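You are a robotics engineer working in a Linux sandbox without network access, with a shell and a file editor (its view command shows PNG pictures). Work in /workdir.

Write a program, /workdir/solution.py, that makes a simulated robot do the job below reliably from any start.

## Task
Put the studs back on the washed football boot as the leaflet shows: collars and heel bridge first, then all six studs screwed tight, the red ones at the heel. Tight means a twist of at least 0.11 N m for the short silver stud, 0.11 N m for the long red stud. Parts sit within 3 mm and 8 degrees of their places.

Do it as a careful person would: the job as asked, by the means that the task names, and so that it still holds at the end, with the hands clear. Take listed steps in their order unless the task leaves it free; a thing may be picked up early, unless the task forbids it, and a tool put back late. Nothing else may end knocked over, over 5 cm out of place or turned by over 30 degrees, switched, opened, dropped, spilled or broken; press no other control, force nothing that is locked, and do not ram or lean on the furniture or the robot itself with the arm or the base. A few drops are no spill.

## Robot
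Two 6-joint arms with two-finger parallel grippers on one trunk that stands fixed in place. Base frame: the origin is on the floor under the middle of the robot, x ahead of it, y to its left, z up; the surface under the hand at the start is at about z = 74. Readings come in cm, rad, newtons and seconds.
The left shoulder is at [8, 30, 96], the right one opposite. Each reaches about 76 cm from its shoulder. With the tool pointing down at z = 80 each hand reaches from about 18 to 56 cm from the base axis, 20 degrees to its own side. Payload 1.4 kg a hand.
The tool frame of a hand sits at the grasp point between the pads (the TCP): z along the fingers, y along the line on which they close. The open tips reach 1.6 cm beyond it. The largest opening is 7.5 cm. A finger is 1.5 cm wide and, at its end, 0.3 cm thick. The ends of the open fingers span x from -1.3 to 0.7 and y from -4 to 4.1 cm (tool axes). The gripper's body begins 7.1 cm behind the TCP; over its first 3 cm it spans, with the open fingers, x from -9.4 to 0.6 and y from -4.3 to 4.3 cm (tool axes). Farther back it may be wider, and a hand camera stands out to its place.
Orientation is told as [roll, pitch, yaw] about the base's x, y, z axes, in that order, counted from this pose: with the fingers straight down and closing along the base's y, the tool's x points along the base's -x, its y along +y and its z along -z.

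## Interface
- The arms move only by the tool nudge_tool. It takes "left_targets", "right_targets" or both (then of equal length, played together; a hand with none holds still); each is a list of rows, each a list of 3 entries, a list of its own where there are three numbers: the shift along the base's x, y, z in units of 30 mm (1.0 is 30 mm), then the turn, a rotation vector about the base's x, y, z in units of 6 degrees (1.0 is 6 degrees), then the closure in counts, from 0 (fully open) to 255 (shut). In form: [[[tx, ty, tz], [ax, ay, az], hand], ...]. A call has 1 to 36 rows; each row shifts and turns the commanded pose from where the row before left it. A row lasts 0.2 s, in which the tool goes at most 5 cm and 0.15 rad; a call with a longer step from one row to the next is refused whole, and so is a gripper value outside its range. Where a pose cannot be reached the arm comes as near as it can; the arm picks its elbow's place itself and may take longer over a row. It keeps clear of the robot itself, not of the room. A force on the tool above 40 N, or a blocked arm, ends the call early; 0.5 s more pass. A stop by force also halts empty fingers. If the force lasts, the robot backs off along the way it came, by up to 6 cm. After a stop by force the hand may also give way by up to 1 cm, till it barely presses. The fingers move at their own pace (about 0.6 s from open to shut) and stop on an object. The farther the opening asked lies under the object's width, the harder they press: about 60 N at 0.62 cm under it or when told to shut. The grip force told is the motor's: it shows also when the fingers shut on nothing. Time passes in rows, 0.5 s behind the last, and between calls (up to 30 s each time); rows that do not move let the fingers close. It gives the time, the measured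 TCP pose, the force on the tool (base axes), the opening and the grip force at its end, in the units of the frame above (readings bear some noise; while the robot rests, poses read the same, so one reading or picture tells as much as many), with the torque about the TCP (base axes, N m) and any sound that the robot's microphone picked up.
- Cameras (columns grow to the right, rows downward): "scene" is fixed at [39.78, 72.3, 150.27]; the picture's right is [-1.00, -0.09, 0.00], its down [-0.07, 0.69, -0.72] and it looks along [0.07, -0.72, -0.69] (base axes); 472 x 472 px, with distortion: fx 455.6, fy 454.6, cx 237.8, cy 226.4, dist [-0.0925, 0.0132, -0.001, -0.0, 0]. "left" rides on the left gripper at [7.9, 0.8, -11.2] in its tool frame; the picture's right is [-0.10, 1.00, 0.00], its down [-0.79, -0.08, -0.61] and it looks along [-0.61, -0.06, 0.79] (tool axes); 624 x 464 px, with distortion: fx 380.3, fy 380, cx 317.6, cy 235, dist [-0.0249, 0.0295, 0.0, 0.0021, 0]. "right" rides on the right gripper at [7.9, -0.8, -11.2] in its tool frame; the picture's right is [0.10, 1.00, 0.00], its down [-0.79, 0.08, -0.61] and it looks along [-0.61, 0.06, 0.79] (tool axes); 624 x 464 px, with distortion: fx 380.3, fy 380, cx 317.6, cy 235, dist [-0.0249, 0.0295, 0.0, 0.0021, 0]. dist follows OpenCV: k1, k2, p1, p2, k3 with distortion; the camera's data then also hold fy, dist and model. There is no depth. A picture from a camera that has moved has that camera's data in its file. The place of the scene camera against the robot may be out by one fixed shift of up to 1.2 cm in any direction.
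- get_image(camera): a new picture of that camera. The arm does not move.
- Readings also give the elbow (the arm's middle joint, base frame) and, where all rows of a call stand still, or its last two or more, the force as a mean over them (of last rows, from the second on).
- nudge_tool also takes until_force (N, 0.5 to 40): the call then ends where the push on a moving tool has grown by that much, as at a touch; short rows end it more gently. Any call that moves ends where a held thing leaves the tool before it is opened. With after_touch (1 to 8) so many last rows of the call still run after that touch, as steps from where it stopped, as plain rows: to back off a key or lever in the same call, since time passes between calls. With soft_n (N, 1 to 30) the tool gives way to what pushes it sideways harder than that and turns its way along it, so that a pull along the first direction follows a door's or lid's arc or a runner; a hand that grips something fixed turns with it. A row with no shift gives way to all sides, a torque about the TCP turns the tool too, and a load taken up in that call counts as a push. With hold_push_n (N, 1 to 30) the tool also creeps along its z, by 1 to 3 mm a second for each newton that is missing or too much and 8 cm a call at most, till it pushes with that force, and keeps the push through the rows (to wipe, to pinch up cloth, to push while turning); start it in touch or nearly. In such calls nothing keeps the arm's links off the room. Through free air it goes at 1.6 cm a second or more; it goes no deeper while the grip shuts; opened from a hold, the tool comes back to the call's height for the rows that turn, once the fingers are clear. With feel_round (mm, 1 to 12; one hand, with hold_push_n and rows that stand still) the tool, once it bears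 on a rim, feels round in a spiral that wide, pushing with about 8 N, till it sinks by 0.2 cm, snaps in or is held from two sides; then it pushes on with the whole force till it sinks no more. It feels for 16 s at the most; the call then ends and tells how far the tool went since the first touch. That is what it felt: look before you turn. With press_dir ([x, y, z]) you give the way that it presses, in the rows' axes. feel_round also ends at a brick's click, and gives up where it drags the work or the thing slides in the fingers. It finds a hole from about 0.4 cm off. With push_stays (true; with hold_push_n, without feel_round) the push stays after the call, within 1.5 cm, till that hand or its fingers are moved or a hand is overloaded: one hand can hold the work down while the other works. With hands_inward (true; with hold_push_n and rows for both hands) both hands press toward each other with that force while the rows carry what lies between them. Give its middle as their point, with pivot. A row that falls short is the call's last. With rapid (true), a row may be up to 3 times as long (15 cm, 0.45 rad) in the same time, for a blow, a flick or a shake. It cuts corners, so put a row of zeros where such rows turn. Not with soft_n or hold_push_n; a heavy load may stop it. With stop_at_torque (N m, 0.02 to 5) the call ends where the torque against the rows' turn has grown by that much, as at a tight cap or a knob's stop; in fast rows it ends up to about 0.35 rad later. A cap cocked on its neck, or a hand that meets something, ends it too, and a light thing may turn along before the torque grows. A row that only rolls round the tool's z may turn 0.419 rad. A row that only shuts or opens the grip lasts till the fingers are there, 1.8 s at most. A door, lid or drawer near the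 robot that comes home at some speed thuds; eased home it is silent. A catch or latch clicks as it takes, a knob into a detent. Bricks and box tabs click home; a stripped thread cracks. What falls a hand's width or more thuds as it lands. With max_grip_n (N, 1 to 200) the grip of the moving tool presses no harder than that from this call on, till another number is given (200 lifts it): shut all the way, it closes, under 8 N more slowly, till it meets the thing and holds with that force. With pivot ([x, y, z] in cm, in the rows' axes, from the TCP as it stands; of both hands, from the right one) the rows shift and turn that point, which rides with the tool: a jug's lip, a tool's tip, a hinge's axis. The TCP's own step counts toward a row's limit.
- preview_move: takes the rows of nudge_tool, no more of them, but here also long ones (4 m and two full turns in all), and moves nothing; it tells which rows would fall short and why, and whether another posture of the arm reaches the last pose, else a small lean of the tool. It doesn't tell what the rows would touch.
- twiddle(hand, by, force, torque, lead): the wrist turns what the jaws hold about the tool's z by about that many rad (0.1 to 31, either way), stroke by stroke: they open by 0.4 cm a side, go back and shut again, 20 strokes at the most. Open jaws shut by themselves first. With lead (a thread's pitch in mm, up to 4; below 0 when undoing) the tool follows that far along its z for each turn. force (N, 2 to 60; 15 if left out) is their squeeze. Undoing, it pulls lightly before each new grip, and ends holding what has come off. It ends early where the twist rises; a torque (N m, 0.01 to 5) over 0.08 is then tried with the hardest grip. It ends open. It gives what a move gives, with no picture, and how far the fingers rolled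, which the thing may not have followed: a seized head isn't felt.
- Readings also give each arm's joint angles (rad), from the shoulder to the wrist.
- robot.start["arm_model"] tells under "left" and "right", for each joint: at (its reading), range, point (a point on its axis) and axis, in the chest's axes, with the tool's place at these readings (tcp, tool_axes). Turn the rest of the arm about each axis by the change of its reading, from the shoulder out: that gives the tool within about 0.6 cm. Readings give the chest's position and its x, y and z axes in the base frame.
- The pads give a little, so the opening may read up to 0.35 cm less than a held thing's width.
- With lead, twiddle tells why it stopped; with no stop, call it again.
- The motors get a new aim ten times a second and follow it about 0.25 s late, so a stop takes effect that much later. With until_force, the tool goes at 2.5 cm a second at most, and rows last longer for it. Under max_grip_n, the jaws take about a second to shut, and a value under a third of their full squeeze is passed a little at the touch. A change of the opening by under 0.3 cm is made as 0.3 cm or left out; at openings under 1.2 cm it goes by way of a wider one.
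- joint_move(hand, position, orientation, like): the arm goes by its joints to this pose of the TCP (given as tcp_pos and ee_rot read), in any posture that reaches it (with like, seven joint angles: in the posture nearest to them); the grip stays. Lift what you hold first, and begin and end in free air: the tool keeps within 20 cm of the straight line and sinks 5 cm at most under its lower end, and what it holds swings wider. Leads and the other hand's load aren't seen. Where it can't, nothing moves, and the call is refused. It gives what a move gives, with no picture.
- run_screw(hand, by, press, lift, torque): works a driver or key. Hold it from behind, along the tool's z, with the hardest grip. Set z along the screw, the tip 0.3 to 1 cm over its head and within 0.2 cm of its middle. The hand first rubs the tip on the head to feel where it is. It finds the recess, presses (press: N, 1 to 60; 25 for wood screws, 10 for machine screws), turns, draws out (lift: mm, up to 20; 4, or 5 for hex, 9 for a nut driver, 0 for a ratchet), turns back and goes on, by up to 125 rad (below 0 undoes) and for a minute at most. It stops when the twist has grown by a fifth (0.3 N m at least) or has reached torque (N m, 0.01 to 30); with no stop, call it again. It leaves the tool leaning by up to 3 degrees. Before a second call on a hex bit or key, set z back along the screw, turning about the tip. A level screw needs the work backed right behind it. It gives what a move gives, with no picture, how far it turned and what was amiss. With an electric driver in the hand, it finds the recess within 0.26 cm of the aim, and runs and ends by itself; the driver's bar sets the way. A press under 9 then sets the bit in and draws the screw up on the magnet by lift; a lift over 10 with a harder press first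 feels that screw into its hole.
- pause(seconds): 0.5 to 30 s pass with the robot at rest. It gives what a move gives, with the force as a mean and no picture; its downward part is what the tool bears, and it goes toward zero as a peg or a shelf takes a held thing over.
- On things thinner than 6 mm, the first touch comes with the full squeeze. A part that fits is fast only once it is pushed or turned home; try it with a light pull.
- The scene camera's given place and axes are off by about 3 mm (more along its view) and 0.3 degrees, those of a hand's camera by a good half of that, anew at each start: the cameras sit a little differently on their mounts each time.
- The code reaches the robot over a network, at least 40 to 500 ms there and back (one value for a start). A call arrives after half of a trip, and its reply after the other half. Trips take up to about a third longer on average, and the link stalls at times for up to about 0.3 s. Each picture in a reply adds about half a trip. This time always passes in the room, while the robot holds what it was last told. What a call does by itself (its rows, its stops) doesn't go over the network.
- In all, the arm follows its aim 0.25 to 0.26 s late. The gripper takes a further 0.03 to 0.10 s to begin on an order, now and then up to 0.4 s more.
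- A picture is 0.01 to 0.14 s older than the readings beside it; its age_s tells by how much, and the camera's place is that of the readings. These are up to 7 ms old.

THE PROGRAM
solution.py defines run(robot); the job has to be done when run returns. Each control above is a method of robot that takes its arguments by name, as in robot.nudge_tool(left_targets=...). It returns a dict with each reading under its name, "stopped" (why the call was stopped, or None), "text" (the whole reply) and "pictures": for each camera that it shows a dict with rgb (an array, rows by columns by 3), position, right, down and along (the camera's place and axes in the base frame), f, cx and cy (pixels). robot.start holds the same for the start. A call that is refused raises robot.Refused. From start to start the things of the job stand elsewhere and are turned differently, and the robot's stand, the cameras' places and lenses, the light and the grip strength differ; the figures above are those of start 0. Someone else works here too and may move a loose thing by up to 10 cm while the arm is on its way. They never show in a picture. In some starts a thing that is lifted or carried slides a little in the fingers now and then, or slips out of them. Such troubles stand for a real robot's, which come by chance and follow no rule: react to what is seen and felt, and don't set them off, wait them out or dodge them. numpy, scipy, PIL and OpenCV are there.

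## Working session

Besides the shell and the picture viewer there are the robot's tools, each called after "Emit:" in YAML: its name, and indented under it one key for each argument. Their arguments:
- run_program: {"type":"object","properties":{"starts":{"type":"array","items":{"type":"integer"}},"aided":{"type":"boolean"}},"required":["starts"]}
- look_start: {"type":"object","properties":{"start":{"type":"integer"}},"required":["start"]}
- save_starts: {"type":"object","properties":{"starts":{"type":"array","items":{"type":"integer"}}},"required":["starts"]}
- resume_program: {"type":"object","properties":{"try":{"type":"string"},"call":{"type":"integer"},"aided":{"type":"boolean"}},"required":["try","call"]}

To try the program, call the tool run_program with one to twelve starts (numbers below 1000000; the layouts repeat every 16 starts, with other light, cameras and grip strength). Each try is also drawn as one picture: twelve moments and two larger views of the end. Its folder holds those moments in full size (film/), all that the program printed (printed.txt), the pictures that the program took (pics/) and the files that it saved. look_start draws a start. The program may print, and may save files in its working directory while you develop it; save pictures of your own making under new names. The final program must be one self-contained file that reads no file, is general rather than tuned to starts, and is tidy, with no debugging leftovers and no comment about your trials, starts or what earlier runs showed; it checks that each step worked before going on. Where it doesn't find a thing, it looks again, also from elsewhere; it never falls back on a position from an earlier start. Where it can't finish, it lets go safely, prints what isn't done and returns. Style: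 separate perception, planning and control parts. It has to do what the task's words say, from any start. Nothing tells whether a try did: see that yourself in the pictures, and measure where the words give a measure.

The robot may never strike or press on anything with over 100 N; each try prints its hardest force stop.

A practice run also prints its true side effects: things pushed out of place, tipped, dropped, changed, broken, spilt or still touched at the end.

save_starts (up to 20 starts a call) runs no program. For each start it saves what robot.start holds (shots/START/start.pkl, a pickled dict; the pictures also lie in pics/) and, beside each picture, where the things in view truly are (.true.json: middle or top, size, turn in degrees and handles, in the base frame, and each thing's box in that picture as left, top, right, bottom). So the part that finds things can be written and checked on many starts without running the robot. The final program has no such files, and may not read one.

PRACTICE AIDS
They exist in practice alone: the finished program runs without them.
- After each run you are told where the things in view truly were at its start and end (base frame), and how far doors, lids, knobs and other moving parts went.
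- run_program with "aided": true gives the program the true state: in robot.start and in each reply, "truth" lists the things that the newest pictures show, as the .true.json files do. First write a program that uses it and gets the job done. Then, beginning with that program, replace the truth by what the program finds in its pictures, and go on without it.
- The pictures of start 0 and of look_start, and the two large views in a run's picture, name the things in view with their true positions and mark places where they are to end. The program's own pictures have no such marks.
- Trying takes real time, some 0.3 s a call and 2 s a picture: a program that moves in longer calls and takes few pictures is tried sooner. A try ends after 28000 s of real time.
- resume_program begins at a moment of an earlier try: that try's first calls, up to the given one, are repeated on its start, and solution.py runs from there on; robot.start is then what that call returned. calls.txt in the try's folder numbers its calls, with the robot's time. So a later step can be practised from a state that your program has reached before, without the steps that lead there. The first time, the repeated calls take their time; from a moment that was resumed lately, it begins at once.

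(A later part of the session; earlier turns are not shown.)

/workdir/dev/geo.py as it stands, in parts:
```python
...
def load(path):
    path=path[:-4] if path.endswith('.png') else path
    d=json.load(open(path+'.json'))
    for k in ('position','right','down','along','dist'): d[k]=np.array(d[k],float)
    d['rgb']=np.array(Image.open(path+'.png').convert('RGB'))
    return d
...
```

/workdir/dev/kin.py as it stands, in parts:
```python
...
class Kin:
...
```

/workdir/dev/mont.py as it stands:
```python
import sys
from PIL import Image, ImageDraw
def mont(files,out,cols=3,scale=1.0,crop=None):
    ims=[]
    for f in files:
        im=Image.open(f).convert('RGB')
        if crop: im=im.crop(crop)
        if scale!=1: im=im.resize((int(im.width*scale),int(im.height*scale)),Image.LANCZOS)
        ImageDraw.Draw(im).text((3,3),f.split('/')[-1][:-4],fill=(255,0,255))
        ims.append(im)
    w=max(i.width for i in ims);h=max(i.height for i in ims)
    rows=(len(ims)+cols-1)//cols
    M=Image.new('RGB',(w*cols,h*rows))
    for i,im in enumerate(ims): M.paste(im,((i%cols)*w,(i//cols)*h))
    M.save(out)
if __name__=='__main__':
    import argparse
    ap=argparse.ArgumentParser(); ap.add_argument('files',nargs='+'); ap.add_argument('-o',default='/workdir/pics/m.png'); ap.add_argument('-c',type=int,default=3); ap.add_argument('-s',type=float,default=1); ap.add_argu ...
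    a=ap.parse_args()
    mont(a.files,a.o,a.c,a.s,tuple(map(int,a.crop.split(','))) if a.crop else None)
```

```bash
cd /workdir/dev; cat > lib1.py <<'EOF'
import numpy as np, pickle, time, os
from scipy.spatial.transform import Rotation as Rot
np.set_printoptions(precision=2,suppress=True,linewidth=170)
R0=np.diag([-1.,1.,-1.])
def rot_of(rpy): return Rot.from_euler('xyz',rpy).as_matrix()@R0
def rv(v): return Rot.from_rotvec(v).as_matrix()
def logr(R): return Rot.from_matrix(R).as_rotvec()
def Rx(a): c,s=np.cos(a),np.sin(a); return np.array([[1,0,0],[0,c,-s],[0,s,c]])
def Ry(a): c,s=np.cos(a),np.sin(a); return np.array([[c,0,s],[0,1,0],[-s,0,c]])
def Rz(a): c,s=np.cos(a),np.sin(a); return np.array([[c,-s,0],[s,c,0],[0,0,1]])
def tool_rot(yaw,tilt,roll=0.): return Rz(yaw)@Ry(-tilt)@Rz(roll)@R0
D=np.radians
UPPER,FORE,LINK=26.4,np.array([24.5,0,6.0]),7.4
WT=np.array([4.4,0,16.635])
RT=np.array([[0,0,1.],[0,1,0],[-1,0,0]])
LO=np.array([-2.58,-1.536,0.30,-1.536,-1.536,-2.06]); HI=np.array([2.58,2.059,3.05,1.536,1.536,2.06])
def base_of(side): return np.array([6.,30. if side=='left' else -30.,96.])
def fk(side,q,full=False):
    R=Rz(q[0]); s=base_of(side)+R@[2,0,0]
    R=R@Ry(q[1]); e=s+R@[0,0,UPPER]
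    R=R@Ry(q[2]-np.pi/2); w=e+R@FORE
    R=R@Ry(q[3]); W=w+R@[LINK,0,0]
    R=R@Rz(q[4])@Rx(q[5])@RT
    if full: return W+R@WT,R,(s,e,w,W)
    return W+R@WT,R
def ik(side,p,R):
    W=np.asarray(p,float)-R@WT-base_of(side)
    a=np.arctan2(W[1],W[0])
    M=Rz(-a)@R@RT.T
    pitch=np.arctan2(-M[2,0],M[0,0]); q5=np.arcsin(np.clip(M[1,0],-1,1)); q6=np.arctan2(-M[1,2],M[1,1])
    r=np.hypot(W[0],W[1])-2-LINK*np.cos(pitch); h=W[2]+LINK*np.sin(pitch)
    L=np.linalg.norm(FORE); d=np.hypot(r,h)
    c=(d*d-UPPER**2-L*L)/(2*UPPER*L)
    if abs(c)>1: return None
    bend=np.arccos(c)
    q2=np.pi/2-np.arctan2(h,r)-np.arctan2(L*np.sin(bend),UPPER+L*np.cos(bend))
    q3=bend+np.arctan2(FORE[2],FORE[0])
    q=np.array([a,q2,q3,pitch-(q2+q3-np.pi/2),q5,q6])
    return q if (q>=LO).all() and (q<=HI).all() else None
def azim(side,p): b=base_of(side); return np.arctan2(p[1]-b[1],p[0]-b[0])
class Log:
    def __init__(s,robot):
        s.robot=robot; s.start=robot.start; s.log=[('start',{},robot.start)]; s.Refused=robot.Refused; s.last=robot.start; s.n=0
    def __getattr__(s,name):
        f=getattr(s.robot,name)
        def call(**kw):
            r=f(**kw); s.log.append((name,kw,r)); s.n+=1
            if 'left_tcp_pos' in r: s.last=r
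            return r
        return call
    def note(s,name,**kw): s.log.append((name,kw,None))
    def save(s): pickle.dump(s.log,open('log.pkl','wb'))
class Arm:
    def __init__(s,robot,side):
        s.robot=robot; s.side=side; s.p,s.R=s.meas(); s.g=0
    def meas(s):
        r=s.robot.last
        return np.array(r[s.side+'_tcp_pos']), rot_of(r[s.side+'_ee_rot'])
    def q(s): return ik(s.side,*s.meas())
    def qc(s): return ik(s.side,s.p,s.R)
    def rows(s,poses):
        rows=[];p,R=s.p,s.R
        for pp,RR,g in poses:
            rows.append([list((pp-p)/3),list(np.degrees(logr(RR@R.T))/6),int(g)]); p,R=pp,RR
        return rows
    def play(s,poses,quiet=False,**kw):
        for i in range(0,len(poses),36):
            ch=poses[i:i+36]
            r=s.robot.nudge_tool(**{s.side+'_targets':s.rows(ch)},**kw)
            s.p,s.R,s.g=ch[-1]
            s.robot.note('cmd',side=s.side,p=s.p,R=s.R)
            mp,mR=s.meas()
            if not quiet or r['stopped']: print(s.robot.n,s.side,'cmd',s.p,'err',(mp-s.p),np.degrees(logr(mR@s.R.T)),'F',r[s.side+'_force'],'T',r[s.side+'_torque'],'w',r[s.side+'_gripper_width'],r[s.side+'_grip_force'],'stop',r['stopped'],'t',r['time_s'])
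            if r['stopped']:
                s.p,s.R=mp,mR; break
        return r
    def jpath(s,q0,q1,g,step=3.0,astep=0.12):
        n=1
        while True:
            ps=[fk(s.side,q0+(q1-q0)*k/n) for k in range(n+1)]
            if all(np.linalg.norm(a[0]-b[0])<=step and np.linalg.norm(logr(a[1]@b[1].T))<=astep for a,b in zip(ps,ps[1:])): break
            n+=1
        return [(p,R,g) for p,R in ps[1:]]
    def goq(s,q,g=None,still=0,**kw):
        if g is not None: s.g=g
        P=s.jpath(s.qc(),q,s.g); return s.play(P+[P[-1]]*still,**kw)
    def goj(s,p,R=None,**kw):
        q=ik(s.side,p,s.R if R is None else R)
        if q is None: print('UNREACH',p); return
        return s.goq(q,**kw)
    def gol(s,p,R=None,g=None,step=2.0,still=0,**kw):
        if g is not None: s.g=g
        R=s.R if R is None else R; p=np.array(p,float)
        w=logr(R@s.R.T); n=max(1,int(np.ceil(max(np.linalg.norm(p-s.p)/step,np.linalg.norm(w)/0.12))))
        P=[(s.p+(p-s.p)*k/n,rv(w*k/n)@s.R,s.g) for k in range(1,n+1)]
        if any(ik(s.side,a,b) is None for a,b,_ in P): print('UNREACH',p); return
        return s.play(P+[P[-1]]*still,**kw)
    def pic(s): return s.robot.get_image(camera=s.side)['pictures'][s.side]
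EOF
python3 -c "
from lib1 import *
import kin
s=pickle.load(open('../shots/2/start.pkl','rb'))
for side in ('left','right'):
    k=kin.Kin(s,side); sg=1 if side=='right' else -1
    q=np.array([.3,.7,1.1,.4,.5,.8]); p,R=fk(side,q); print(ik(side,p,R))
    pp,RR=k.fk([sg*q[0],q[1],q[2],q[3],np.pi/2-sg*q[4],sg*q[5]]); print(p-pp,np.abs(R-RR).max())
print('yaw range by tilt and distance at z=91.5')
for r in (44,48,52,55,58,61,64,67,70):
    out=[]
    for t in (0,10,20,30,35,40,45,50,60):
        ok=[y for y in range(-120,121,5) if (lambda q: q is not None and q[2]>0.5 and abs(q[3])<1.48)(ik('right',[6+r,-30,91.5],tool_rot(D(y),D(t))))]
        out.append('%d:%s'%(t,(min(map(abs,ok)),max(ok)) if ok else '-'))
    print(r,*out)
print('z=75')
for r in (20,25,30,35,40,44,48,52,55,58,61,64,67,70):
    out=[]
    for t in (0,10,20,30,35,40,45,50,60):
        ok=[y for y in range(-120,121,5) if (lambda q: q is not None and q[2]>0.5 and abs(q[3])<1.48)(ik('right',[6+r,-30,75.5],tool_rot(D(y),D(t))))]
        out.append('%d:%s'%(t,(min(map(abs,ok)),max(ok)) if ok else '-'))
    print(r,*out)
"
```

```text
[0.3 0.7 1.1 0.4 0.5 0.8]
[ 0.01 -0.   -0.01] 0.00017992620964555478
[0.3 0.7 1.1 0.4 0.5 0.8]
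[-0.    0.01 -0.  ] 8.009118843769342e-05
yaw range by tilt and distance at z=91.5
44 0:(25, 120) 10:(0, 115) 20:(0, 105) 30:(0, 95) 35:(0, 90) 40:(0, 90) 45:(0, 85) 50:(0, 85) 60:(0, 80)
48 0:(95, 120) 10:(0, 85) 20:(0, 85) 30:(0, 85) 35:(0, 85) 40:(0, 80) 45:(0, 80) 50:(0, 80) 60:(0, 80)
52 0:- 10:- 20:(0, 45) 30:(0, 65) 35:(0, 70) 40:(0, 70) 45:(0, 75) 50:(0, 75) 60:(0, 75)
55 0:- 10:- 20:- 30:(0, 45) 35:(0, 55) 40:(0, 60) 45:(0, 65) 50:(0, 65) 60:(0, 70)
58 0:- 10:- 20:- 30:- 35:(0, 35) 40:(0, 45) 45:(0, 50) 50:(0, 55) 60:(0, 60)
61 0:- 10:- 20:- 30:- 35:- 40:(0, 25) 45:(0, 40) 50:(0, 45) 60:(0, 55)
64 0:- 10:- 20:- 30:- 35:- 40:- 45:(0, 15) 50:(0, 30) 60:(0, 45)
67 0:- 10:- 20:- 30:- 35:- 40:- 45:- 50:- 60:(0, 35)
70 0:- 10:- 20:- 30:- 35:- 40:- 45:- 50:- 60:(0, 10)
z=75
20 0:(0, 120) 10:(0, 120) 20:(0, 110) 30:(0, 100) 35:(20, 95) 40:(35, 90) 45:(40, 85) 50:(40, 80) 60:(45, 65)
25 0:(0, 120) 10:(0, 120) 20:(0, 110) 30:(0, 105) 35:(0, 100) 40:(0, 95) 45:(0, 90) 50:(20, 85) 60:(30, 75)
30 0:(0, 120) 10:(0, 120) 20:(0, 110) 30:(0, 105) 35:(0, 100) 40:(0, 95) 45:(0, 90) 50:(0, 90) 60:(20, 80)
35 0:(0, 120) 10:(0, 115) 20:(0, 110) 30:(0, 105) 35:(0, 100) 40:(0, 100) 45:(0, 95) 50:(0, 90) 60:(0, 85)
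40 0:(0, 120) 10:(0, 115) 20:(0, 110) 30:(0, 105) 35:(0, 105) 40:(0, 100) 45:(0, 95) 50:(0, 95) 60:(0, 85)
44 0:(0, 120) 10:(0, 115) 20:(0, 110) 30:(0, 105) 35:(0, 105) 40:(0, 100) 45:(0, 100) 50:(0, 95) 60:(0, 85)
48 0:(0, 120) 10:(0, 115) 20:(0, 110) 30:(0, 105) 35:(0, 105) 40:(0, 100) 45:(0, 95) 50:(0, 95) 60:(0, 85)
52 0:(80, 120) 10:(0, 115) 20:(0, 100) 30:(0, 90) 35:(0, 90) 40:(0, 85) 45:(0, 85) 50:(0, 85) 60:(0, 80)
55 0:(120, 120) 10:- 20:(0, 60) 30:(0, 70) 35:(0, 75) 40:(0, 75) 45:(0, 75) 50:(0, 75) 60:(0, 75)
58 0:- 10:- 20:- 30:(0, 50) 35:(0, 55) 40:(0, 60) 45:(0, 65) 50:(0, 65) 60:(0, 65)
61 0:- 10:- 20:- 30:(0, 15) 35:(0, 35) 40:(0, 45) 45:(0, 50) 50:(0, 55) 60:(0, 60)
64 0:- 10:- 20:- 30:- 35:- 40:(0, 25) 45:(0, 35) 50:(0, 45) 60:(0, 50)
67 0:- 10:- 20:- 30:- 35:- 40:- 45:(0, 5) 50:(0, 25) 60:(0, 40)
70 0:- 10:- 20:- 30:- 35:- 40:- 45:- 50:- 60:(0, 25)
```

```bash
cd /workdir; cat dev/lib1.py > solution.py; cat >> solution.py <<'EOF'
def run(robot):
    robot=Log(robot)
    try: main(robot)
    finally: robot.save()
def main(robot):
    L=Arm(robot,'left'); R=Arm(robot,'right')
    for A,sg in ((R,-1),(L,1)):
        A.gol(A.p+[0,0,9],tool_rot(0,D(20)))
        A.goj([42,30*sg,100],tool_rot(0,D(30)))
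    for A,sg,c in ((R,-1,(50.5,-3.5)),(L,1,(50.5,2))):
        az=azim(A.side,c)
        for t,y,z,back in ((15,0,101,6),(25,0,99,3),(40,0,97,0),(40,30,97,0),(40,-30,97,0),(45,0,94.5,0),(45,35,94.5,0),(45,-35,94.5,0),(30,0,94.5,0),(55,0,96,0),(20,20,96,5),(20,-20,96,5),(5,0,97,10)):
            A.goj([c[0]-back*np.cos(az),c[1]-back*np.sin(az),z],tool_rot(az+D(y),D(t)),g=170); A.pic()
        A.goj([c[0],c[1],97],tool_rot(az,D(40)))
        if A is L:
            A.goj([50.5,11.8,95],tool_rot(0,D(40))); A.pic()
            A.goj([50.5,11.8,95],tool_rot(D(-30),D(25))); A.pic()
        A.goj([42,30*sg,100],tool_rot(0,D(30)))
    L.goj([53.8,29.1,85],tool_rot(0,D(20)),g=100); L.pic()
    L.gol([53.8,29.1,78.5]); L.pic()
    L.goj([53.8,29.1,79],tool_rot(0,D(40))); L.pic()
    L.goj([69,28.5,82],tool_rot(0,D(50))); L.pic()
    L.goj([42,30,100],tool_rot(0,D(30)))
    R.goj([41.3,-27.9,88],tool_rot(0,D(0)),g=100); R.pic()
    R.gol([41.3,-27.9,81]); R.pic()
    R.goj([45.4,-26.2,81],tool_rot(0,D(40))); R.pic()
    R.goj([49.6,-24.6,81],tool_rot(D(-20),D(45))); R.pic()
    R.goj([58,-36,92],tool_rot(D(-10),D(45)))
    # friction per joint
    for j,st in ((0,.002),(1,.002),(2,.003),(3,.005),(4,.005),(5,.008)):
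        q0=R.qc(); out=[]
        for k in list(range(1,9))+list(range(7,-9,-1))+list(range(-7,1)):
            q=q0.copy(); q[j]+=k*st; R.goq(q,quiet=True); out.append((R.q()-q0)*1000)
        print('joint',j,'step',st*1000); print(np.array(out).T.round(1))
EOF
```

```text
(no output)
```

Emit:
run_program:
  starts: [2]
  aided: true

```text
start 2: the program ran to its end; ended at 321 s after 273 calls; force stops 0; side effects: none; picture: runs/005_start2/film.png
truly, at the start (base frame, cm): yellow stud collar middle [38.8, 19.6, 74.5], turned -72.0 degrees; yellow stud collar middle [53.8, 29.1, 74.5], turned 114.0 degrees; yellow stud collar middle [43.4, 12.7, 74.5], turned 93.0 degrees; yellow stud collar middle [43.8, 31.0, 74.5], turned 57.0 degrees; white heel bridge middle [75.6, 27.8, 74.5], turned 127.0 degrees; short silver stud middle [39.5, -23.7, 76.0], turned -68.0 degrees; short silver stud middle [41.3, -27.9, 76.0], turned -51.0 degrees; short silver stud middle [43.7, -22.0, 76.0], turned -34.0 degrees; short silver stud middle [45.4, -26.2, 76.0], turned -17.0 degrees; long red stud middle [47.9, -20.3, 76.3], turned 0.0 degrees; long red stud middle [49.6, -24.6, 76.3], turned 17.0 degrees; stud block middle [44.6, -24.1, 75.0], turned -68.0 degrees; leaflet middle [72.0, -2.7, 87.3], turned -86.0 degrees
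truly, at the end (base frame, cm): yellow stud collar middle [38.8, 19.6, 74.5], turned -72.0 degrees; yellow stud collar middle [46.7, 26.5, 74.5], turned 118.0 degrees; yellow stud collar middle [43.4, 12.7, 74.5], turned 93.0 degrees; yellow stud collar middle [43.8, 31.0, 74.5], turned 57.0 degrees; white heel bridge middle [75.6, 27.8, 74.5], turned 127.0 degrees; short silver stud middle [39.5, -23.7, 76.0], turned -68.0 degrees; short silver stud middle [41.3, -27.9, 76.0], turned -51.0 degrees; short silver stud middle [43.7, -22.0, 76.0], turned -34.0 degrees; short silver stud middle [45.4, -26.2, 76.0], turned -17.0 degrees; long red stud middle [47.9, -20.3, 76.3], turned 0.0 degrees; long red stud middle [49.6, -24.6, 76.3], turned 17.0 degrees; stud block middle [44.6, -24.1, 75.0], turned -68.0 degrees; leaflet middle [72.0, -2.7, 87.3], turned -86.0 degrees
   1.4   1.7   1.2   1.1   1.5   1.8   0.6   0.4   0.2   0.8   0.3
    1.2   0.6   0.1   0.2   1.2]]
joint 4 step 5.0
[[ -0.3   2.1   2.8   0.5   2.8  -0.6   2.4   0.3  -1.2   2.5   0.4   2.2  -0.    1.3   0.6   1.8   1.1   1.    1.1   1.3   4.3   2.9  -0.4   1.9   2.6  -0.8   2.9
    2.9   2.5   3.    0.9   1.5]
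 [ -0.3  -1.5  -1.3   0.2  -0.3  -0.6   0.1  -0.7  -0.9  -2.5  -1.4   0.1  -0.6  -0.   -0.4  -0.2  -0.5  -0.6   0.6   0.1  -0.7  -0.6  -0.4  -0.    0.2   0.6   0.4
    0.7  -0.5   0.3  -0.8  -0.9]
 [  4.3   0.8   1.8  -1.1   0.6   0.8  -0.3   1.1   2.6   2.4   4.5   3.9   4.6   3.6   3.8   3.3   3.7   3.5   2.4   2.    4.4   3.8   3.1   2.1   1.7  -1.3  -0.9
   -1.5  -3.3  -4.1  -1.7  -1.7]
 [ -3.   -1.3  -2.5   0.2  -0.9  -1.3  -0.8  -1.   -2.3  -3.1  -4.3  -3.6  -3.6  -3.6  -3.4  -2.6  -2.8  -2.2  -1.6  -0.8  -3.6  -3.2  -2.9  -1.6  -1.4   2.5   2.5
    2.7   5.    5.    4.2   2.2]
 [  8.2   7.8   8.   21.   20.1  27.9  26.   39.5  39.8  29.8  29.7  19.9  20.    8.1   8.6  -2.3  -1.8  -7.2 -19.  -17.8 -32.  -31.  -27.4 -41.  -41.5 -29.  -30.9
  -30.9 -16.2 -16.6  -5.1  -5.6]
 [  0.9   1.    0.8  -0.    0.9   2.    2.    0.5   0.2   2.    1.3   1.2   1.1   1.9   1.4   2.3   1.8  -1.8   1.2  -0.1   2.    1.   -0.6   1.    1.5  -0.8   1.1
    1.1  -0.7  -0.3  -1.8  -1.4]]
joint 5 step 8.0
[[  3.4   1.1   0.4   0.7   1.4   1.6   1.5   0.7   1.    0.4   1.7   1.7   1.2   2.1   0.4   2.    0.8   0.7   1.8   0.4   1.3   1.4   2.4   2.4   2.4   2.4   3.2
    3.5   0.1   0.9   3.3   2.3]
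 [  1.1  -0.7  -1.5  -0.1  -1.   -0.2   0.4  -0.4  -0.3  -0.5   0.1  -0.2  -0.2  -1.1  -0.8  -0.6  -0.8  -0.9  -1.1  -0.9  -0.4  -0.8  -0.7  -0.7  -0.7  -0.4  -1.4
   -0.3  -0.5  -0.6  -1.5   0. ]
 [  2.5   4.4   3.2   0.7   2.8   1.3   0.8   1.5   0.8   1.3   1.3   2.1   0.6   2.6   0.8   1.7   1.6   1.8   1.5   2.5   2.7   2.    3.3   3.3   3.3   2.6   3.2
    3.    0.3   0.9   4.    1.7]
 [ -5.1  -4.2  -7.5  -4.4  -3.9  -0.3  -4.1  -1.3  -0.8  -3.6  -5.7  -6.3   2.6  -0.2   1.4   0.3   0.6   0.5   1.   -0.6  -1.6  -0.9  -2.7  -2.7  -2.7  -0.3  -4.3
    0.1   0.3  -0.2  -6.    1.9]
 [ -2.3  -2.6  -1.1  -1.5  -1.   -3.1  -1.3  -2.   -1.4  -0.7  -0.8  -0.8  -1.3  -2.1  -1.   -1.   -1.1  -1.2  -1.5   0.4  -0.7  -1.   -2.2  -2.2  -2.2  -2.2  -2.1
   -1.7  -0.4   0.5  -4.1  -4. ]
 [  6.2  14.5  24.2  23.9  33.7  43.2  52.8  61.   60.5  49.2  40.   40.   29.7  20.3   9.2   1.1   0.3  -9.7 -17.4 -28.4 -36.3 -46.1 -53.9 -53.9 -53.9 -53.9 -42.
  -33.2 -23.6 -24.5 -10.2  -0.7]]
```

```bash
cd /workdir/runs/005_start2; grep -v '^ ' printed.txt | cut -c1-170 | head -52; ls pics/*.png | tr '\n' ' '; python3 ../../dev/mont.py $(ls pics/*_right.png | sed -n 2,13p) -c 4 -s 0.8
```

```text
1 right cmd [ 39.79 -29.96  97.32] err [-0.01  0.01 -0.07] [ 0.11 -0.11  0.15] F [-0.2, 0.7, -2.0] T [-0.01, -0.06, -0.01] w 7.51 0.0 stop None t 1.7
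2 right cmd [ 42. -30. 100.] err [-0.01 -0.01 -0.03] [-0.   -0.14 -0.11] F [2.9, 0.1, 1.5] T [-0.05, 0.06, 0.01] w 7.51 0.2 stop None t 3.0
3 left cmd [39.87 30.17 97.41] err [ 0.03  0.04 -0.03] [-0.    0.23  0.11] F [0.8, 0.1, -0.4] T [0.03, -0.03, 0.01] w 7.51 0.1 stop None t 4.9
4 left cmd [ 42.  30. 100.] err [ 0.04  0.17 -0.09] [0.1  0.49 0.17] F [-3.4, 0.8, -2.1] T [0.07, -0.03, 0.02] w 7.51 0.1 stop None t 6.1
5 right cmd [ 45.34  -6.57 101.  ] err [-0.01  0.02  0.09] [ 0.19 -0.1  -0.09] F [5.9, 2.6, 4.0] T [-0.02, 0.07, 0.04] w 2.48 0.0 stop None t 9.0
7 right cmd [47.92 -5.03 99.  ] err [ 0.17  0.06 -0.24] [-0.05  0.19  0.08] F [6.4, 2.9, 2.9] T [-0.03, 0.07, -0.04] w 2.48 0.1 stop None t 10.8
9 right cmd [50.5 -3.5 97. ] err [-0.01 -0.06 -0.15] [-0.2   0.16 -0.14] F [4.6, 2.5, 1.6] T [-0.06, 0.09, -0.01] w 2.48 0.1 stop None t 12.7
11 right cmd [50.5 -3.5 97. ] err [-0.04  0.12  0.2 ] [ 0.11 -0.26 -0.02] F [3.3, 1.4, 0.9] T [-0.04, 0.04, -0.02] w 2.48 0.0 stop None t 15.0
13 right cmd [50.5 -3.5 97. ] err [ 0.05 -0.07  0.  ] [-0.08 -0.22  0.36] F [6.1, 3.7, 1.2] T [0.05, 0.0, 0.1] w 2.48 0.1 stop None t 18.2
15 right cmd [50.5 -3.5 94.5] err [-0.03  0.09 -0.24] [-0.08  0.38 -0.17] F [3.2, 2.2, 1.0] T [0.0, 0.03, -0.06] w 2.48 0.0 stop None t 20.6
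17 right cmd [50.5 -3.5 94.5] err [-0.08  0.1   0.18] [ 0.09 -0.44 -0.02] F [2.7, 2.4, 0.6] T [-0.02, 0.02, -0.08] w 2.48 0.1 stop None t 23.4
19 right cmd [50.5 -3.5 94.5] err [0.05 0.02 0.03] [ 0.07 -0.21  0.18] F [7.8, 5.2, 1.6] T [-0.07, 0.11, 0.09] w 2.48 0.0 stop None t 26.9
21 right cmd [50.5 -3.5 94.5] err [-0.12  0.1   0.15] [ 0.13 -0.61 -0.18] F [-3.3, -1.4, -0.9] T [-0.01, -0.01, -0.05] w 2.48 0.1 stop None t 29.5
23 right cmd [50.5 -3.5 96. ] err [ 0.04  0.2  -0.07] [0.09 0.05 0.25] F [6.8, 3.0, 1.8] T [0.02, 0.12, 0.01] w 2.48 0.0 stop None t 31.7
25 right cmd [46.2  -6.06 96.  ] err [-0.18  0.02  0.14] [-0.01 -0.27 -0.15] F [-6.5, -3.0, -2.9] T [-0.02, -0.04, -0.04] w 2.48 0.1 stop None t 34.3
27 right cmd [46.2  -6.06 96.  ] err [-0.03 -0.08  0.04] [ 0.03 -0.17 -0.06] F [7.0, 3.5, 2.4] T [-0.01, 0.05, 0.02] w 2.48 0.1 stop None t 36.9
29 right cmd [41.91 -8.62 97.  ] err [-0.1   0.14  0.11] [ 0.2  -0.33 -0.18] F [-4.0, -3.3, -1.7] T [-0.02, -0.02, -0.06] w 2.48 0.0 stop None t 39.2
31 right cmd [50.5 -3.5 97. ] err [-0.08  0.13 -0.12] [-0.21  0.01  0.08] F [6.9, 3.5, 1.9] T [-0.01, 0.06, 0.02] w 2.48 0.1 stop None t 41.9
32 right cmd [ 42. -30. 100.] err [0.11 0.08 0.09] [-0.15 -0.2   0.26] F [-0.7, 0.8, -2.2] T [-0.02, -0.08, -0.06] w 2.48 0.1 stop None t 45.0
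UNREACH [np.float64(45.42165031481616), np.float64(5.195366094048257), 101]
34 left cmd [47.96  3.6  99.  ] err [-0.02  0.22  0.15] [-0.12 -0.38 -0.09] F [-5.9, 4.2, -3.6] T [-0.03, -0.03, 0.03] w 2.48 0.1 stop None t 48.6
36 left cmd [50.5  2.  97. ] err [ 0.08  0.11 -0.15] [0.31 0.15 0.01] F [9.7, -4.8, 2.9] T [0.05, 0.11, 0.09] w 2.48 0.0 stop None t 50.7
38 left cmd [50.5  2.  97. ] err [0.04 0.09 0.23] [-0.18  0.01 -0.15] F [2.7, -0.8, 0.6] T [0.02, 0.05, 0.0] w 2.48 0.1 stop None t 53.1
40 left cmd [50.5  2.  97. ] err [ 0.   -0.01  0.03] [-0.05 -0.13 -0.03] F [7.3, -4.7, 1.7] T [0.06, 0.05, 0.07] w 2.48 0.0 stop None t 56.2
42 left cmd [50.5  2.  94.5] err [ 0.03  0.12 -0.33] [ 0.39  0.46 -0.06] F [4.4, -2.4, 1.5] T [0.07, 0.06, -0.02] w 2.48 0.0 stop None t 58.7
44 left cmd [50.5  2.  94.5] err [0.06 0.2  0.2 ] [ 0.   -0.09  0.1 ] F [-5.8, 5.1, -1.0] T [-0.03, -0.02, -0.06] w 2.48 0.1 stop None t 61.3
46 left cmd [50.5  2.  94.5] err [-0.08 -0.1   0.03] [ 0.14 -0.42  0.13] F [2.6, -1.5, -0.2] T [0.01, 0.03, 0.1] w 2.48 0.1 stop None t 64.8
48 left cmd [50.5  2.  94.5] err [0.02 0.02 0.25] [-0.25 -0.21 -0.19] F [0.9, -0.8, 1.4] T [0.02, 0.0, -0.09] w 2.48 0.1 stop None t 67.3
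50 left cmd [50.5  2.  96. ] err [ 0.12 -0.04 -0.14] [0.15 0.11 0.19] F [5.5, -1.8, 0.9] T [0.04, 0.14, -0.03] w 2.48 0.1 stop None t 69.5
52 left cmd [46.27  4.66 96.  ] err [-0.05  0.08  0.16] [-0.08  0.14  0.05] F [-7.9, 4.5, -3.6] T [-0.08, -0.05, -0.04] w 2.48 0.1 stop None t 72.2
54 left cmd [46.27  4.66 96.  ] err [ 0.   -0.02  0.15] [-0.05 -0.11  0.  ] F [7.1, -5.7, 4.1] T [0.02, 0.08, 0.07] w 2.48 0.0 stop None t 75.0
56 left cmd [42.04  7.33 97.  ] err [-0.03  0.08  0.1 ] [-0.33 -0.31  0.08] F [-0.3, -0.5, 0.5] T [-0.04, 0.02, -0.03] w 2.48 0.1 stop None t 77.2
58 left cmd [50.5  2.  97. ] err [-0.01 -0.01 -0.28] [ 0.27  0.18 -0.08] F [-2.8, 2.0, -1.7] T [0.0, -0.03, -0.05] w 2.48 0.0 stop None t 79.8
59 left cmd [50.5 11.8 95. ] err [-0.07 -0.2  -0.15] [ 0.13  0.12 -0.46] F [6.7, -2.6, 0.8] T [-0.03, -0.02, -0.09] w 2.48 0.1 stop None t 81.8
61 left cmd [50.5 11.8 95. ] err [ 0.01 -0.09  0.22] [ 0.06 -0.61 -0.2 ] F [5.9, -1.9, 2.4] T [0.02, 0.01, 0.06] w 2.48 0.1 stop None t 84.5
63 left cmd [ 42.  30. 100.] err [ 0.13 -0.03 -0.16] [ 0.    0.21 -0.4 ] F [6.2, -0.8, 2.4] T [-0.02, 0.07, 0.0] w 2.48 0.1 stop None t 87.5
64 left cmd [53.8 29.1 85. ] err [-0.12  0.13  0.05] [ 0.16 -0.23 -0.11] F [-4.5, -0.1, 0.2] T [0.02, 0.03, -0.01] w 4.59 0.1 stop None t 90.1
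66 left cmd [53.8 29.1 78.5] err [0.17 0.12 0.32] [ 0.11 -0.4  -0.02] F [-0.1, 0.7, 1.3] T [0.01, 0.08, 0.0] w 4.59 0.0 stop None t 92.3
68 left cmd [53.8 29.1 79. ] err [-0.03  0.01 -0.16] [0.09 0.01 0.07] F [5.8, 1.1, -2.7] T [0.01, 0.07, -0.05] w 4.59 0.1 stop None t 94.4
70 left cmd [69.  28.5 82. ] err [-0.02  0.14  0.43] [ 0.26 -0.42 -0.09] F [-11.4, 1.4, 1.4] T [-0.02, -0.1, 0.01] w 4.59 0.1 stop None t 97.0
72 left cmd [ 42.  30. 100.] err [ 0.22 -0.05 -0.1 ] [-0.   -0.19 -0.11] F [5.2, -0.8, 2.0] T [0.0, 0.06, -0.01] w 4.59 0.1 stop None t 100.9
73 right cmd [ 41.3 -27.9  88. ] err [-0.05  0.04  0.09] [ 0.11 -0.23  0.11] F [-8.5, -1.1, -0.7] T [0.04, -0.05, -0.03] w 4.59 0.1 stop None t 102.8
75 right cmd [ 41.3 -27.9  81. ] err [0.1  0.11 0.15] [ 0.11 -0.23  0.  ] F [0.7, 0.5, 0.7] T [0.03, 0.02, 0.01] w 4.59 0.0 stop None t 105.0
77 right cmd [ 45.4 -26.2  81. ] err [-0.02  0.02 -0.09] [ 0.18  0.41 -0.03] F [2.7, -0.2, -1.4] T [0.0, 0.06, 0.06] w 4.59 0.0 stop None t 107.6
79 right cmd [ 49.6 -24.6  81. ] err [-0.02  0.    0.11] [-0.13 -0.36  0.18] F [-1.8, -0.1, 2.4] T [0.03, 0.05, 0.07] w 4.59 0.1 stop None t 109.9
81 right cmd [ 58. -36.  92.] err [-0.08 -0.05  0.19] [-0.34 -0.32 -0.2 ] F [-1.2, 1.0, -3.1] T [0.02, -0.11, -0.1] w 4.59 0.1 stop None t 112.8
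joint 0 step 2.0
[[  3.5   5.8   3.9   3.9   6.9   9.7  12.9  15.   11.   13.7  12.    8.3   8.    6.7   4.    3.4  -0.8  -1.9  -2.1  -4.3  -7.9 -10.2 -10.3 -15.6 -12.9 -11.  -10.8
joint 1 step 2.0
[[ -0.3  -0.6   0.8   2.1   1.3   1.3   0.6   0.7   0.7   0.6   0.8   0.5   0.5  -1.7   0.7   0.7  -2.    0.9   2.    1.2   1.2   1.2  -0.9   2.2  -0.9   0.8   0.4
joint 2 step 3.0
[[  2.2   3.3   1.3   1.7   2.    2.3   1.9   2.7   1.4   2.2  -0.5   0.6  -1.1   1.2   0.9   1.2   0.1   1.1   1.4   0.2  -0.3  -1.4   1.5   1.7   2.3   0.9  -0.8
pics/000_left.png pics/000_right.png pics/000_scene.png pics/007_right.png pics/009_right.png pics/012_right.png pics/014_right.png pics/017_right.png pics/019_right.png pics/022_right.png pics/024_right.png pics/027_right.png pics/029_right.png pics/031_right.png pics/034_right.png pics/036_right.png pics/040_left.png pics/043_left.png pics/045_left.png pics/047_left.png pics/050_left.png pics/052_left.png pics/055_left.png pics/057_left.png pics/060_left.png pics/062_left.png pics/064_left.png pics/067_left.png pics/069_left.png pics/073_left.png pics/075_left.png pics/080_left.png pics/082_left.png pics/084_left.png pics/087_left.png pics/091_right.png pics/093_right.png pics/095_right.png pics/098_right.png 
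```

View /workdir/pics/m.png

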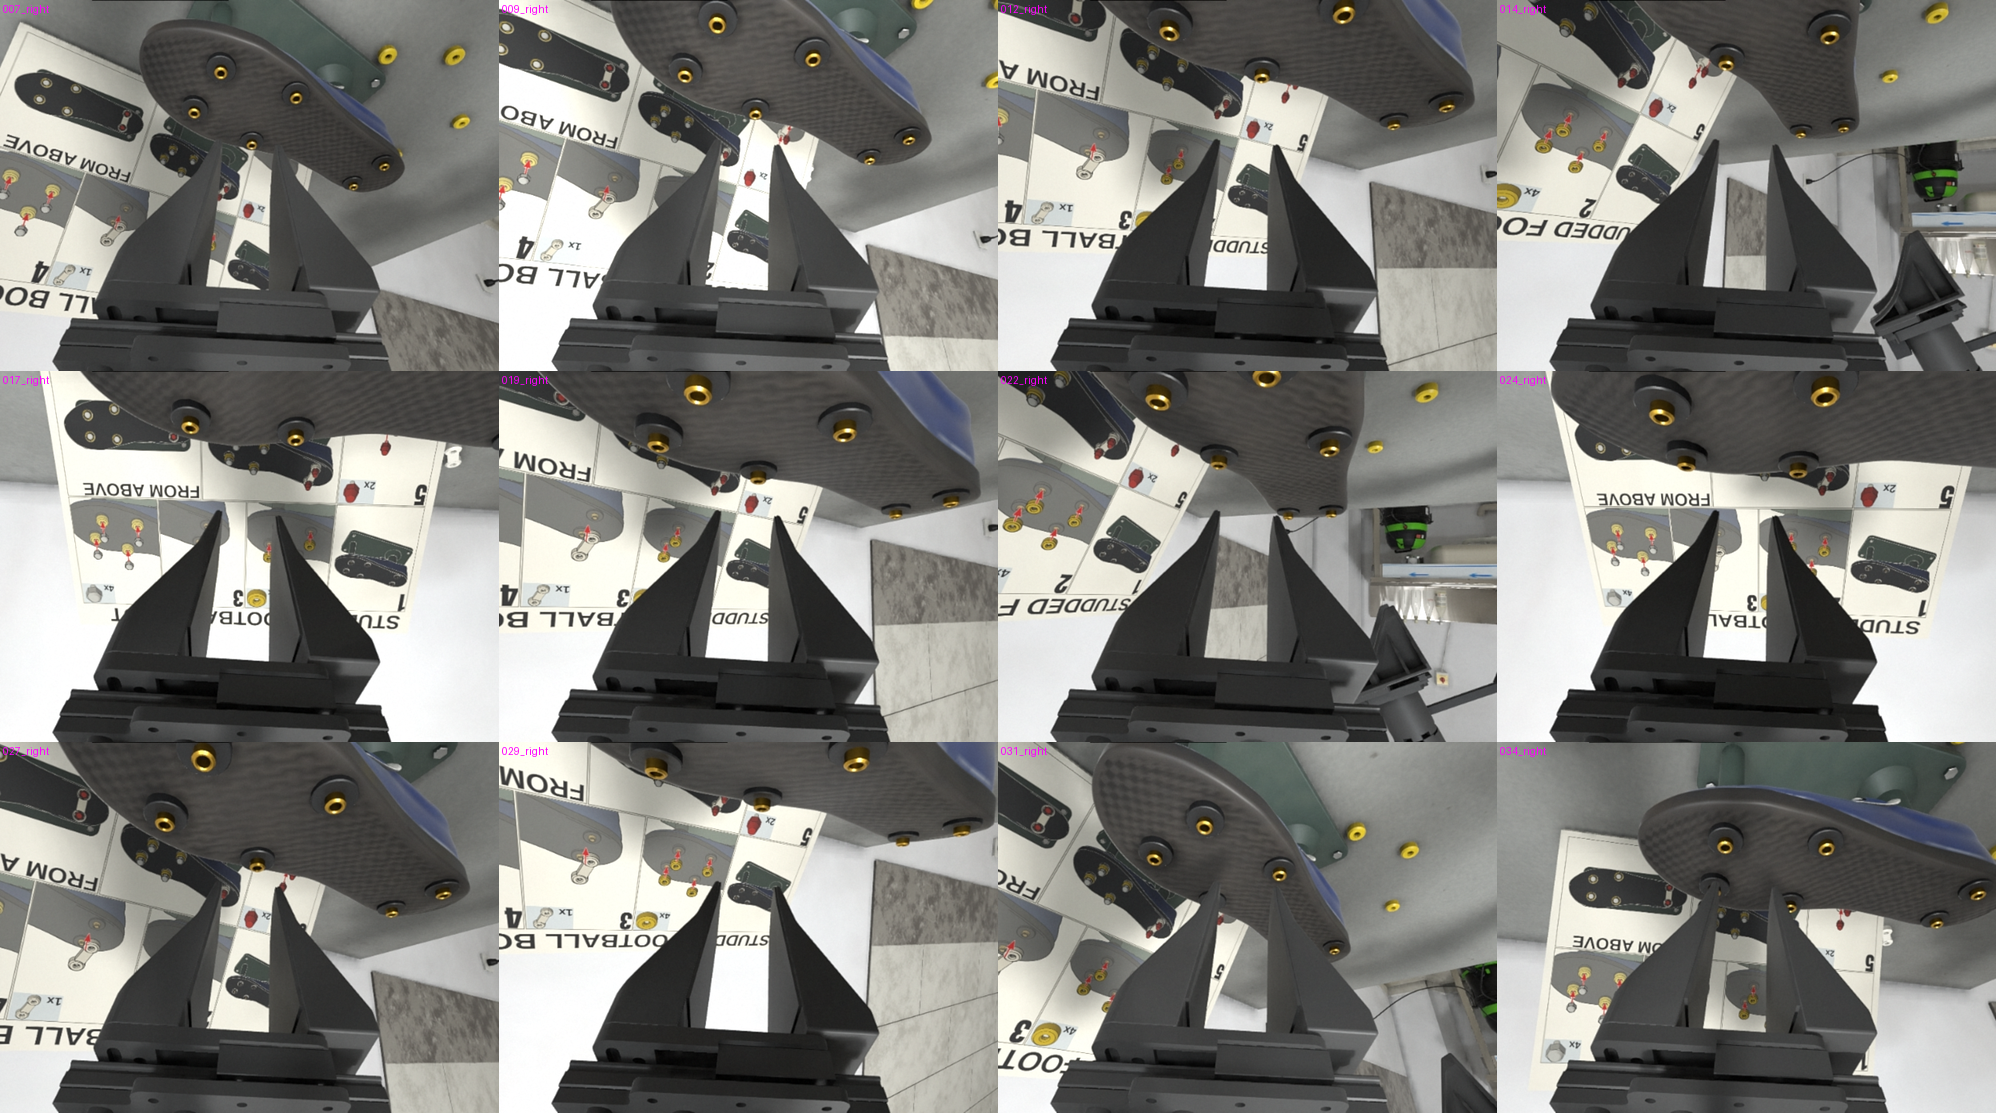

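```bash
cd /workdir/runs/005_start2; python3 - <<'EOF'
import re,numpy as np
t=open('printed.txt').read()
for m in re.finditer(r'joint (\d) step ([\d.]+)\n(\[\[.*?\]\])',t,re.S):
    a=np.array(re.findall(r'-?\d+\.\d*',m.group(3)),float).reshape(6,-1)
    j=int(m.group(1)); print(j,m.group(2),a[j].round(0).astype(int).tolist(), 'others std',a.std(1).round(1))
EOF
python3 - <<'EOF'
from PIL import Image
P='/workdir/runs/005_start2/pics/'
fs=['080_left','082_left','084_left','087_left','091_right','093_right','095_right','098_right']
M=Image.new('RGB',(624*3,464*3))
for i,f in enumerate(fs+['073_left']): M.paste(Image.open(P+f+'.png').rotate(180),((i%3)*624,(i//3)*464))
M.save('/workdir/pics/m.png')
EOF
```

```text
0 2.0 [4, 6, 4, 4, 7, 10, 13, 15, 11, 14, 12, 8, 8, 7, 4, 3, -1, -2, -2, -4, -8, -10, -10, -16, -13, -11, -11, -7, -8, -7, -3, 0] others std [8.6 1.3 2.3 3.  2.9 1.8]
1 2.0 [-2, -2, -1, 2, 2, 2, 7, 7, 6, 7, 6, 5, 5, 4, 6, 6, 3, 5, 2, 3, 3, 2, -8, -11, -8, -8, -8, -7, -8, -9, -5, -4] others std [1.1 5.7 4.1 3.6 1.4 0.7]
2 3.0 [5, 6, 13, 11, 13, 16, 19, 23, 21, 20, 10, 9, 13, 9, 6, 3, -3, -6, -8, -8, -11, -11, -19, -22, -21, -17, -10, -6, -3, -3, 1, 1] others std [ 1.2  1.7 12.5  3.7  1.1  0.6]
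3 5.0 [3, 0, 12, 12, 9, 16, 32, 29, 30, 26, 26, 22, 20, 7, 7, -1, -4, -5, -7, -13, -21, -26, -32, -38, -39, -29, -31, -19, -18, -7, -10, -12] others std [ 0.9  0.5  3.2 20.7  1.7  0.6]
4 5.0 [8, 8, 8, 21, 20, 28, 26, 40, 40, 30, 30, 20, 20, 8, 9, -2, -2, -7, -19, -18, -32, -31, -27, -41, -42, -29, -31, -31, -16, -17, -5, -6] others std [ 1.3  0.7  2.4  2.6 24.1  1.1]
5 8.0 [6, 14, 24, 24, 34, 43, 53, 61, 60, 49, 40, 40, 30, 20, 9, 1, 0, -10, -17, -28, -36, -46, -54, -54, -54, -54, -42, -33, -24, -24, -10, -1] others std [ 0.9  0.5  1.1  2.6  1.  36.2]
```

View /workdir/pics/m.png

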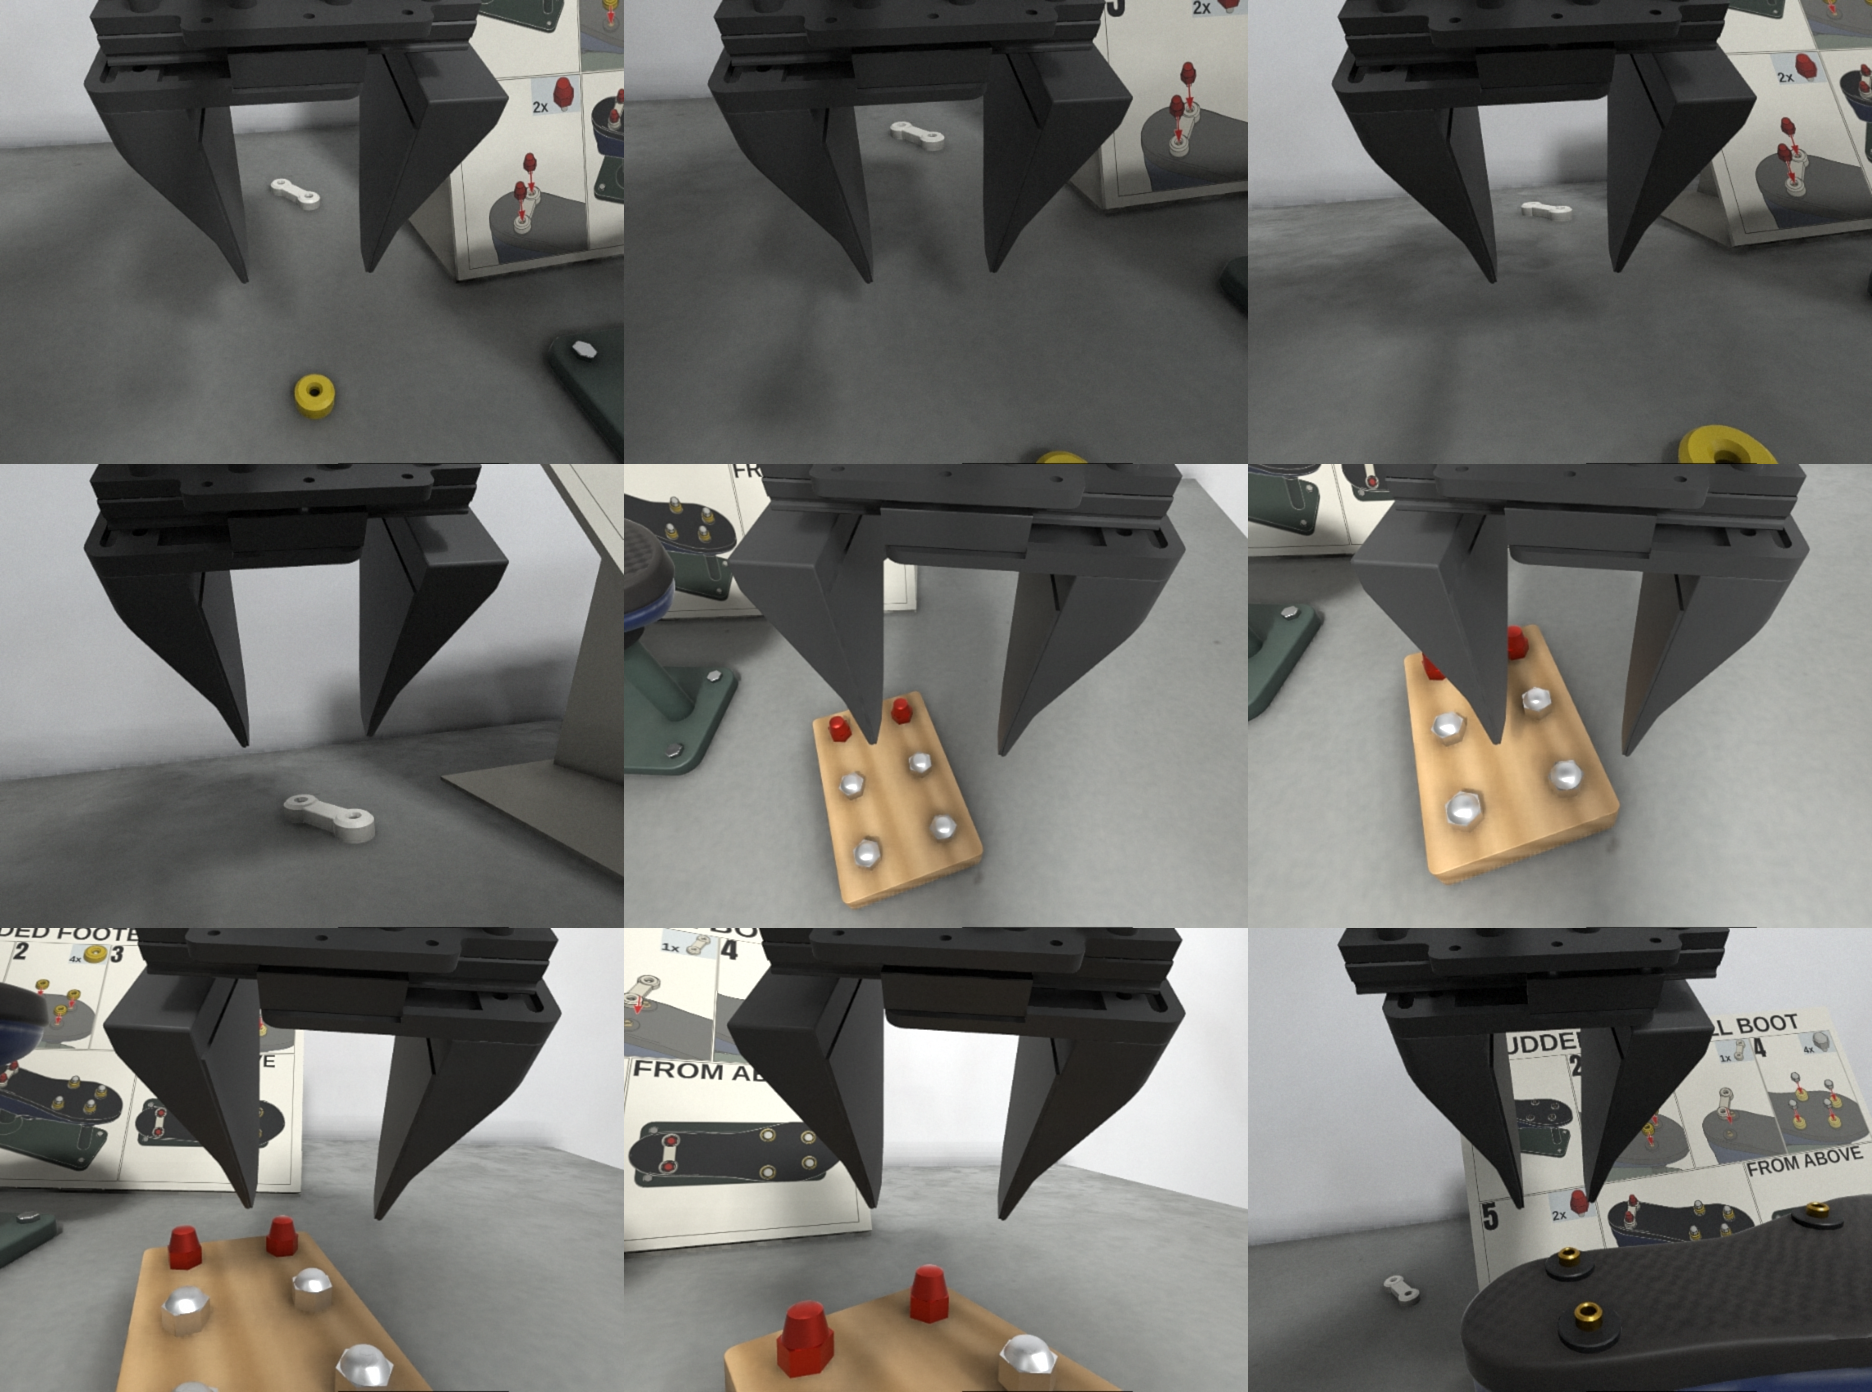

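```bash
cd /workdir; python3 - <<'EOF'
from PIL import Image
P='/workdir/runs/005_start2/pics/'
L=[('073_left',340,388),('073_left',322,330),('080_left',314,394),('087_left',335,354),('098_right',182,410),('098_right',403,430),('095_right',186,380),('093_right',217,345),('019_right',624-250,464-25),('019_right',624-432,464-73),('019_right',624-565,464-160),('027_right',624-256,464-25)]
M=Image.new('RGB',(480*4,480*3))
for i,(f,u,v) in enumerate(L):
    M.paste(Image.open(P+f+'.png').rotate(180).crop((u-48,v-48,u+48,v+48)).resize((480,480),Image.BICUBIC),((i%4)*480,(i//4)*480))
M.save('/workdir/pics/m.png')
EOF
```

```text
(no output)
```

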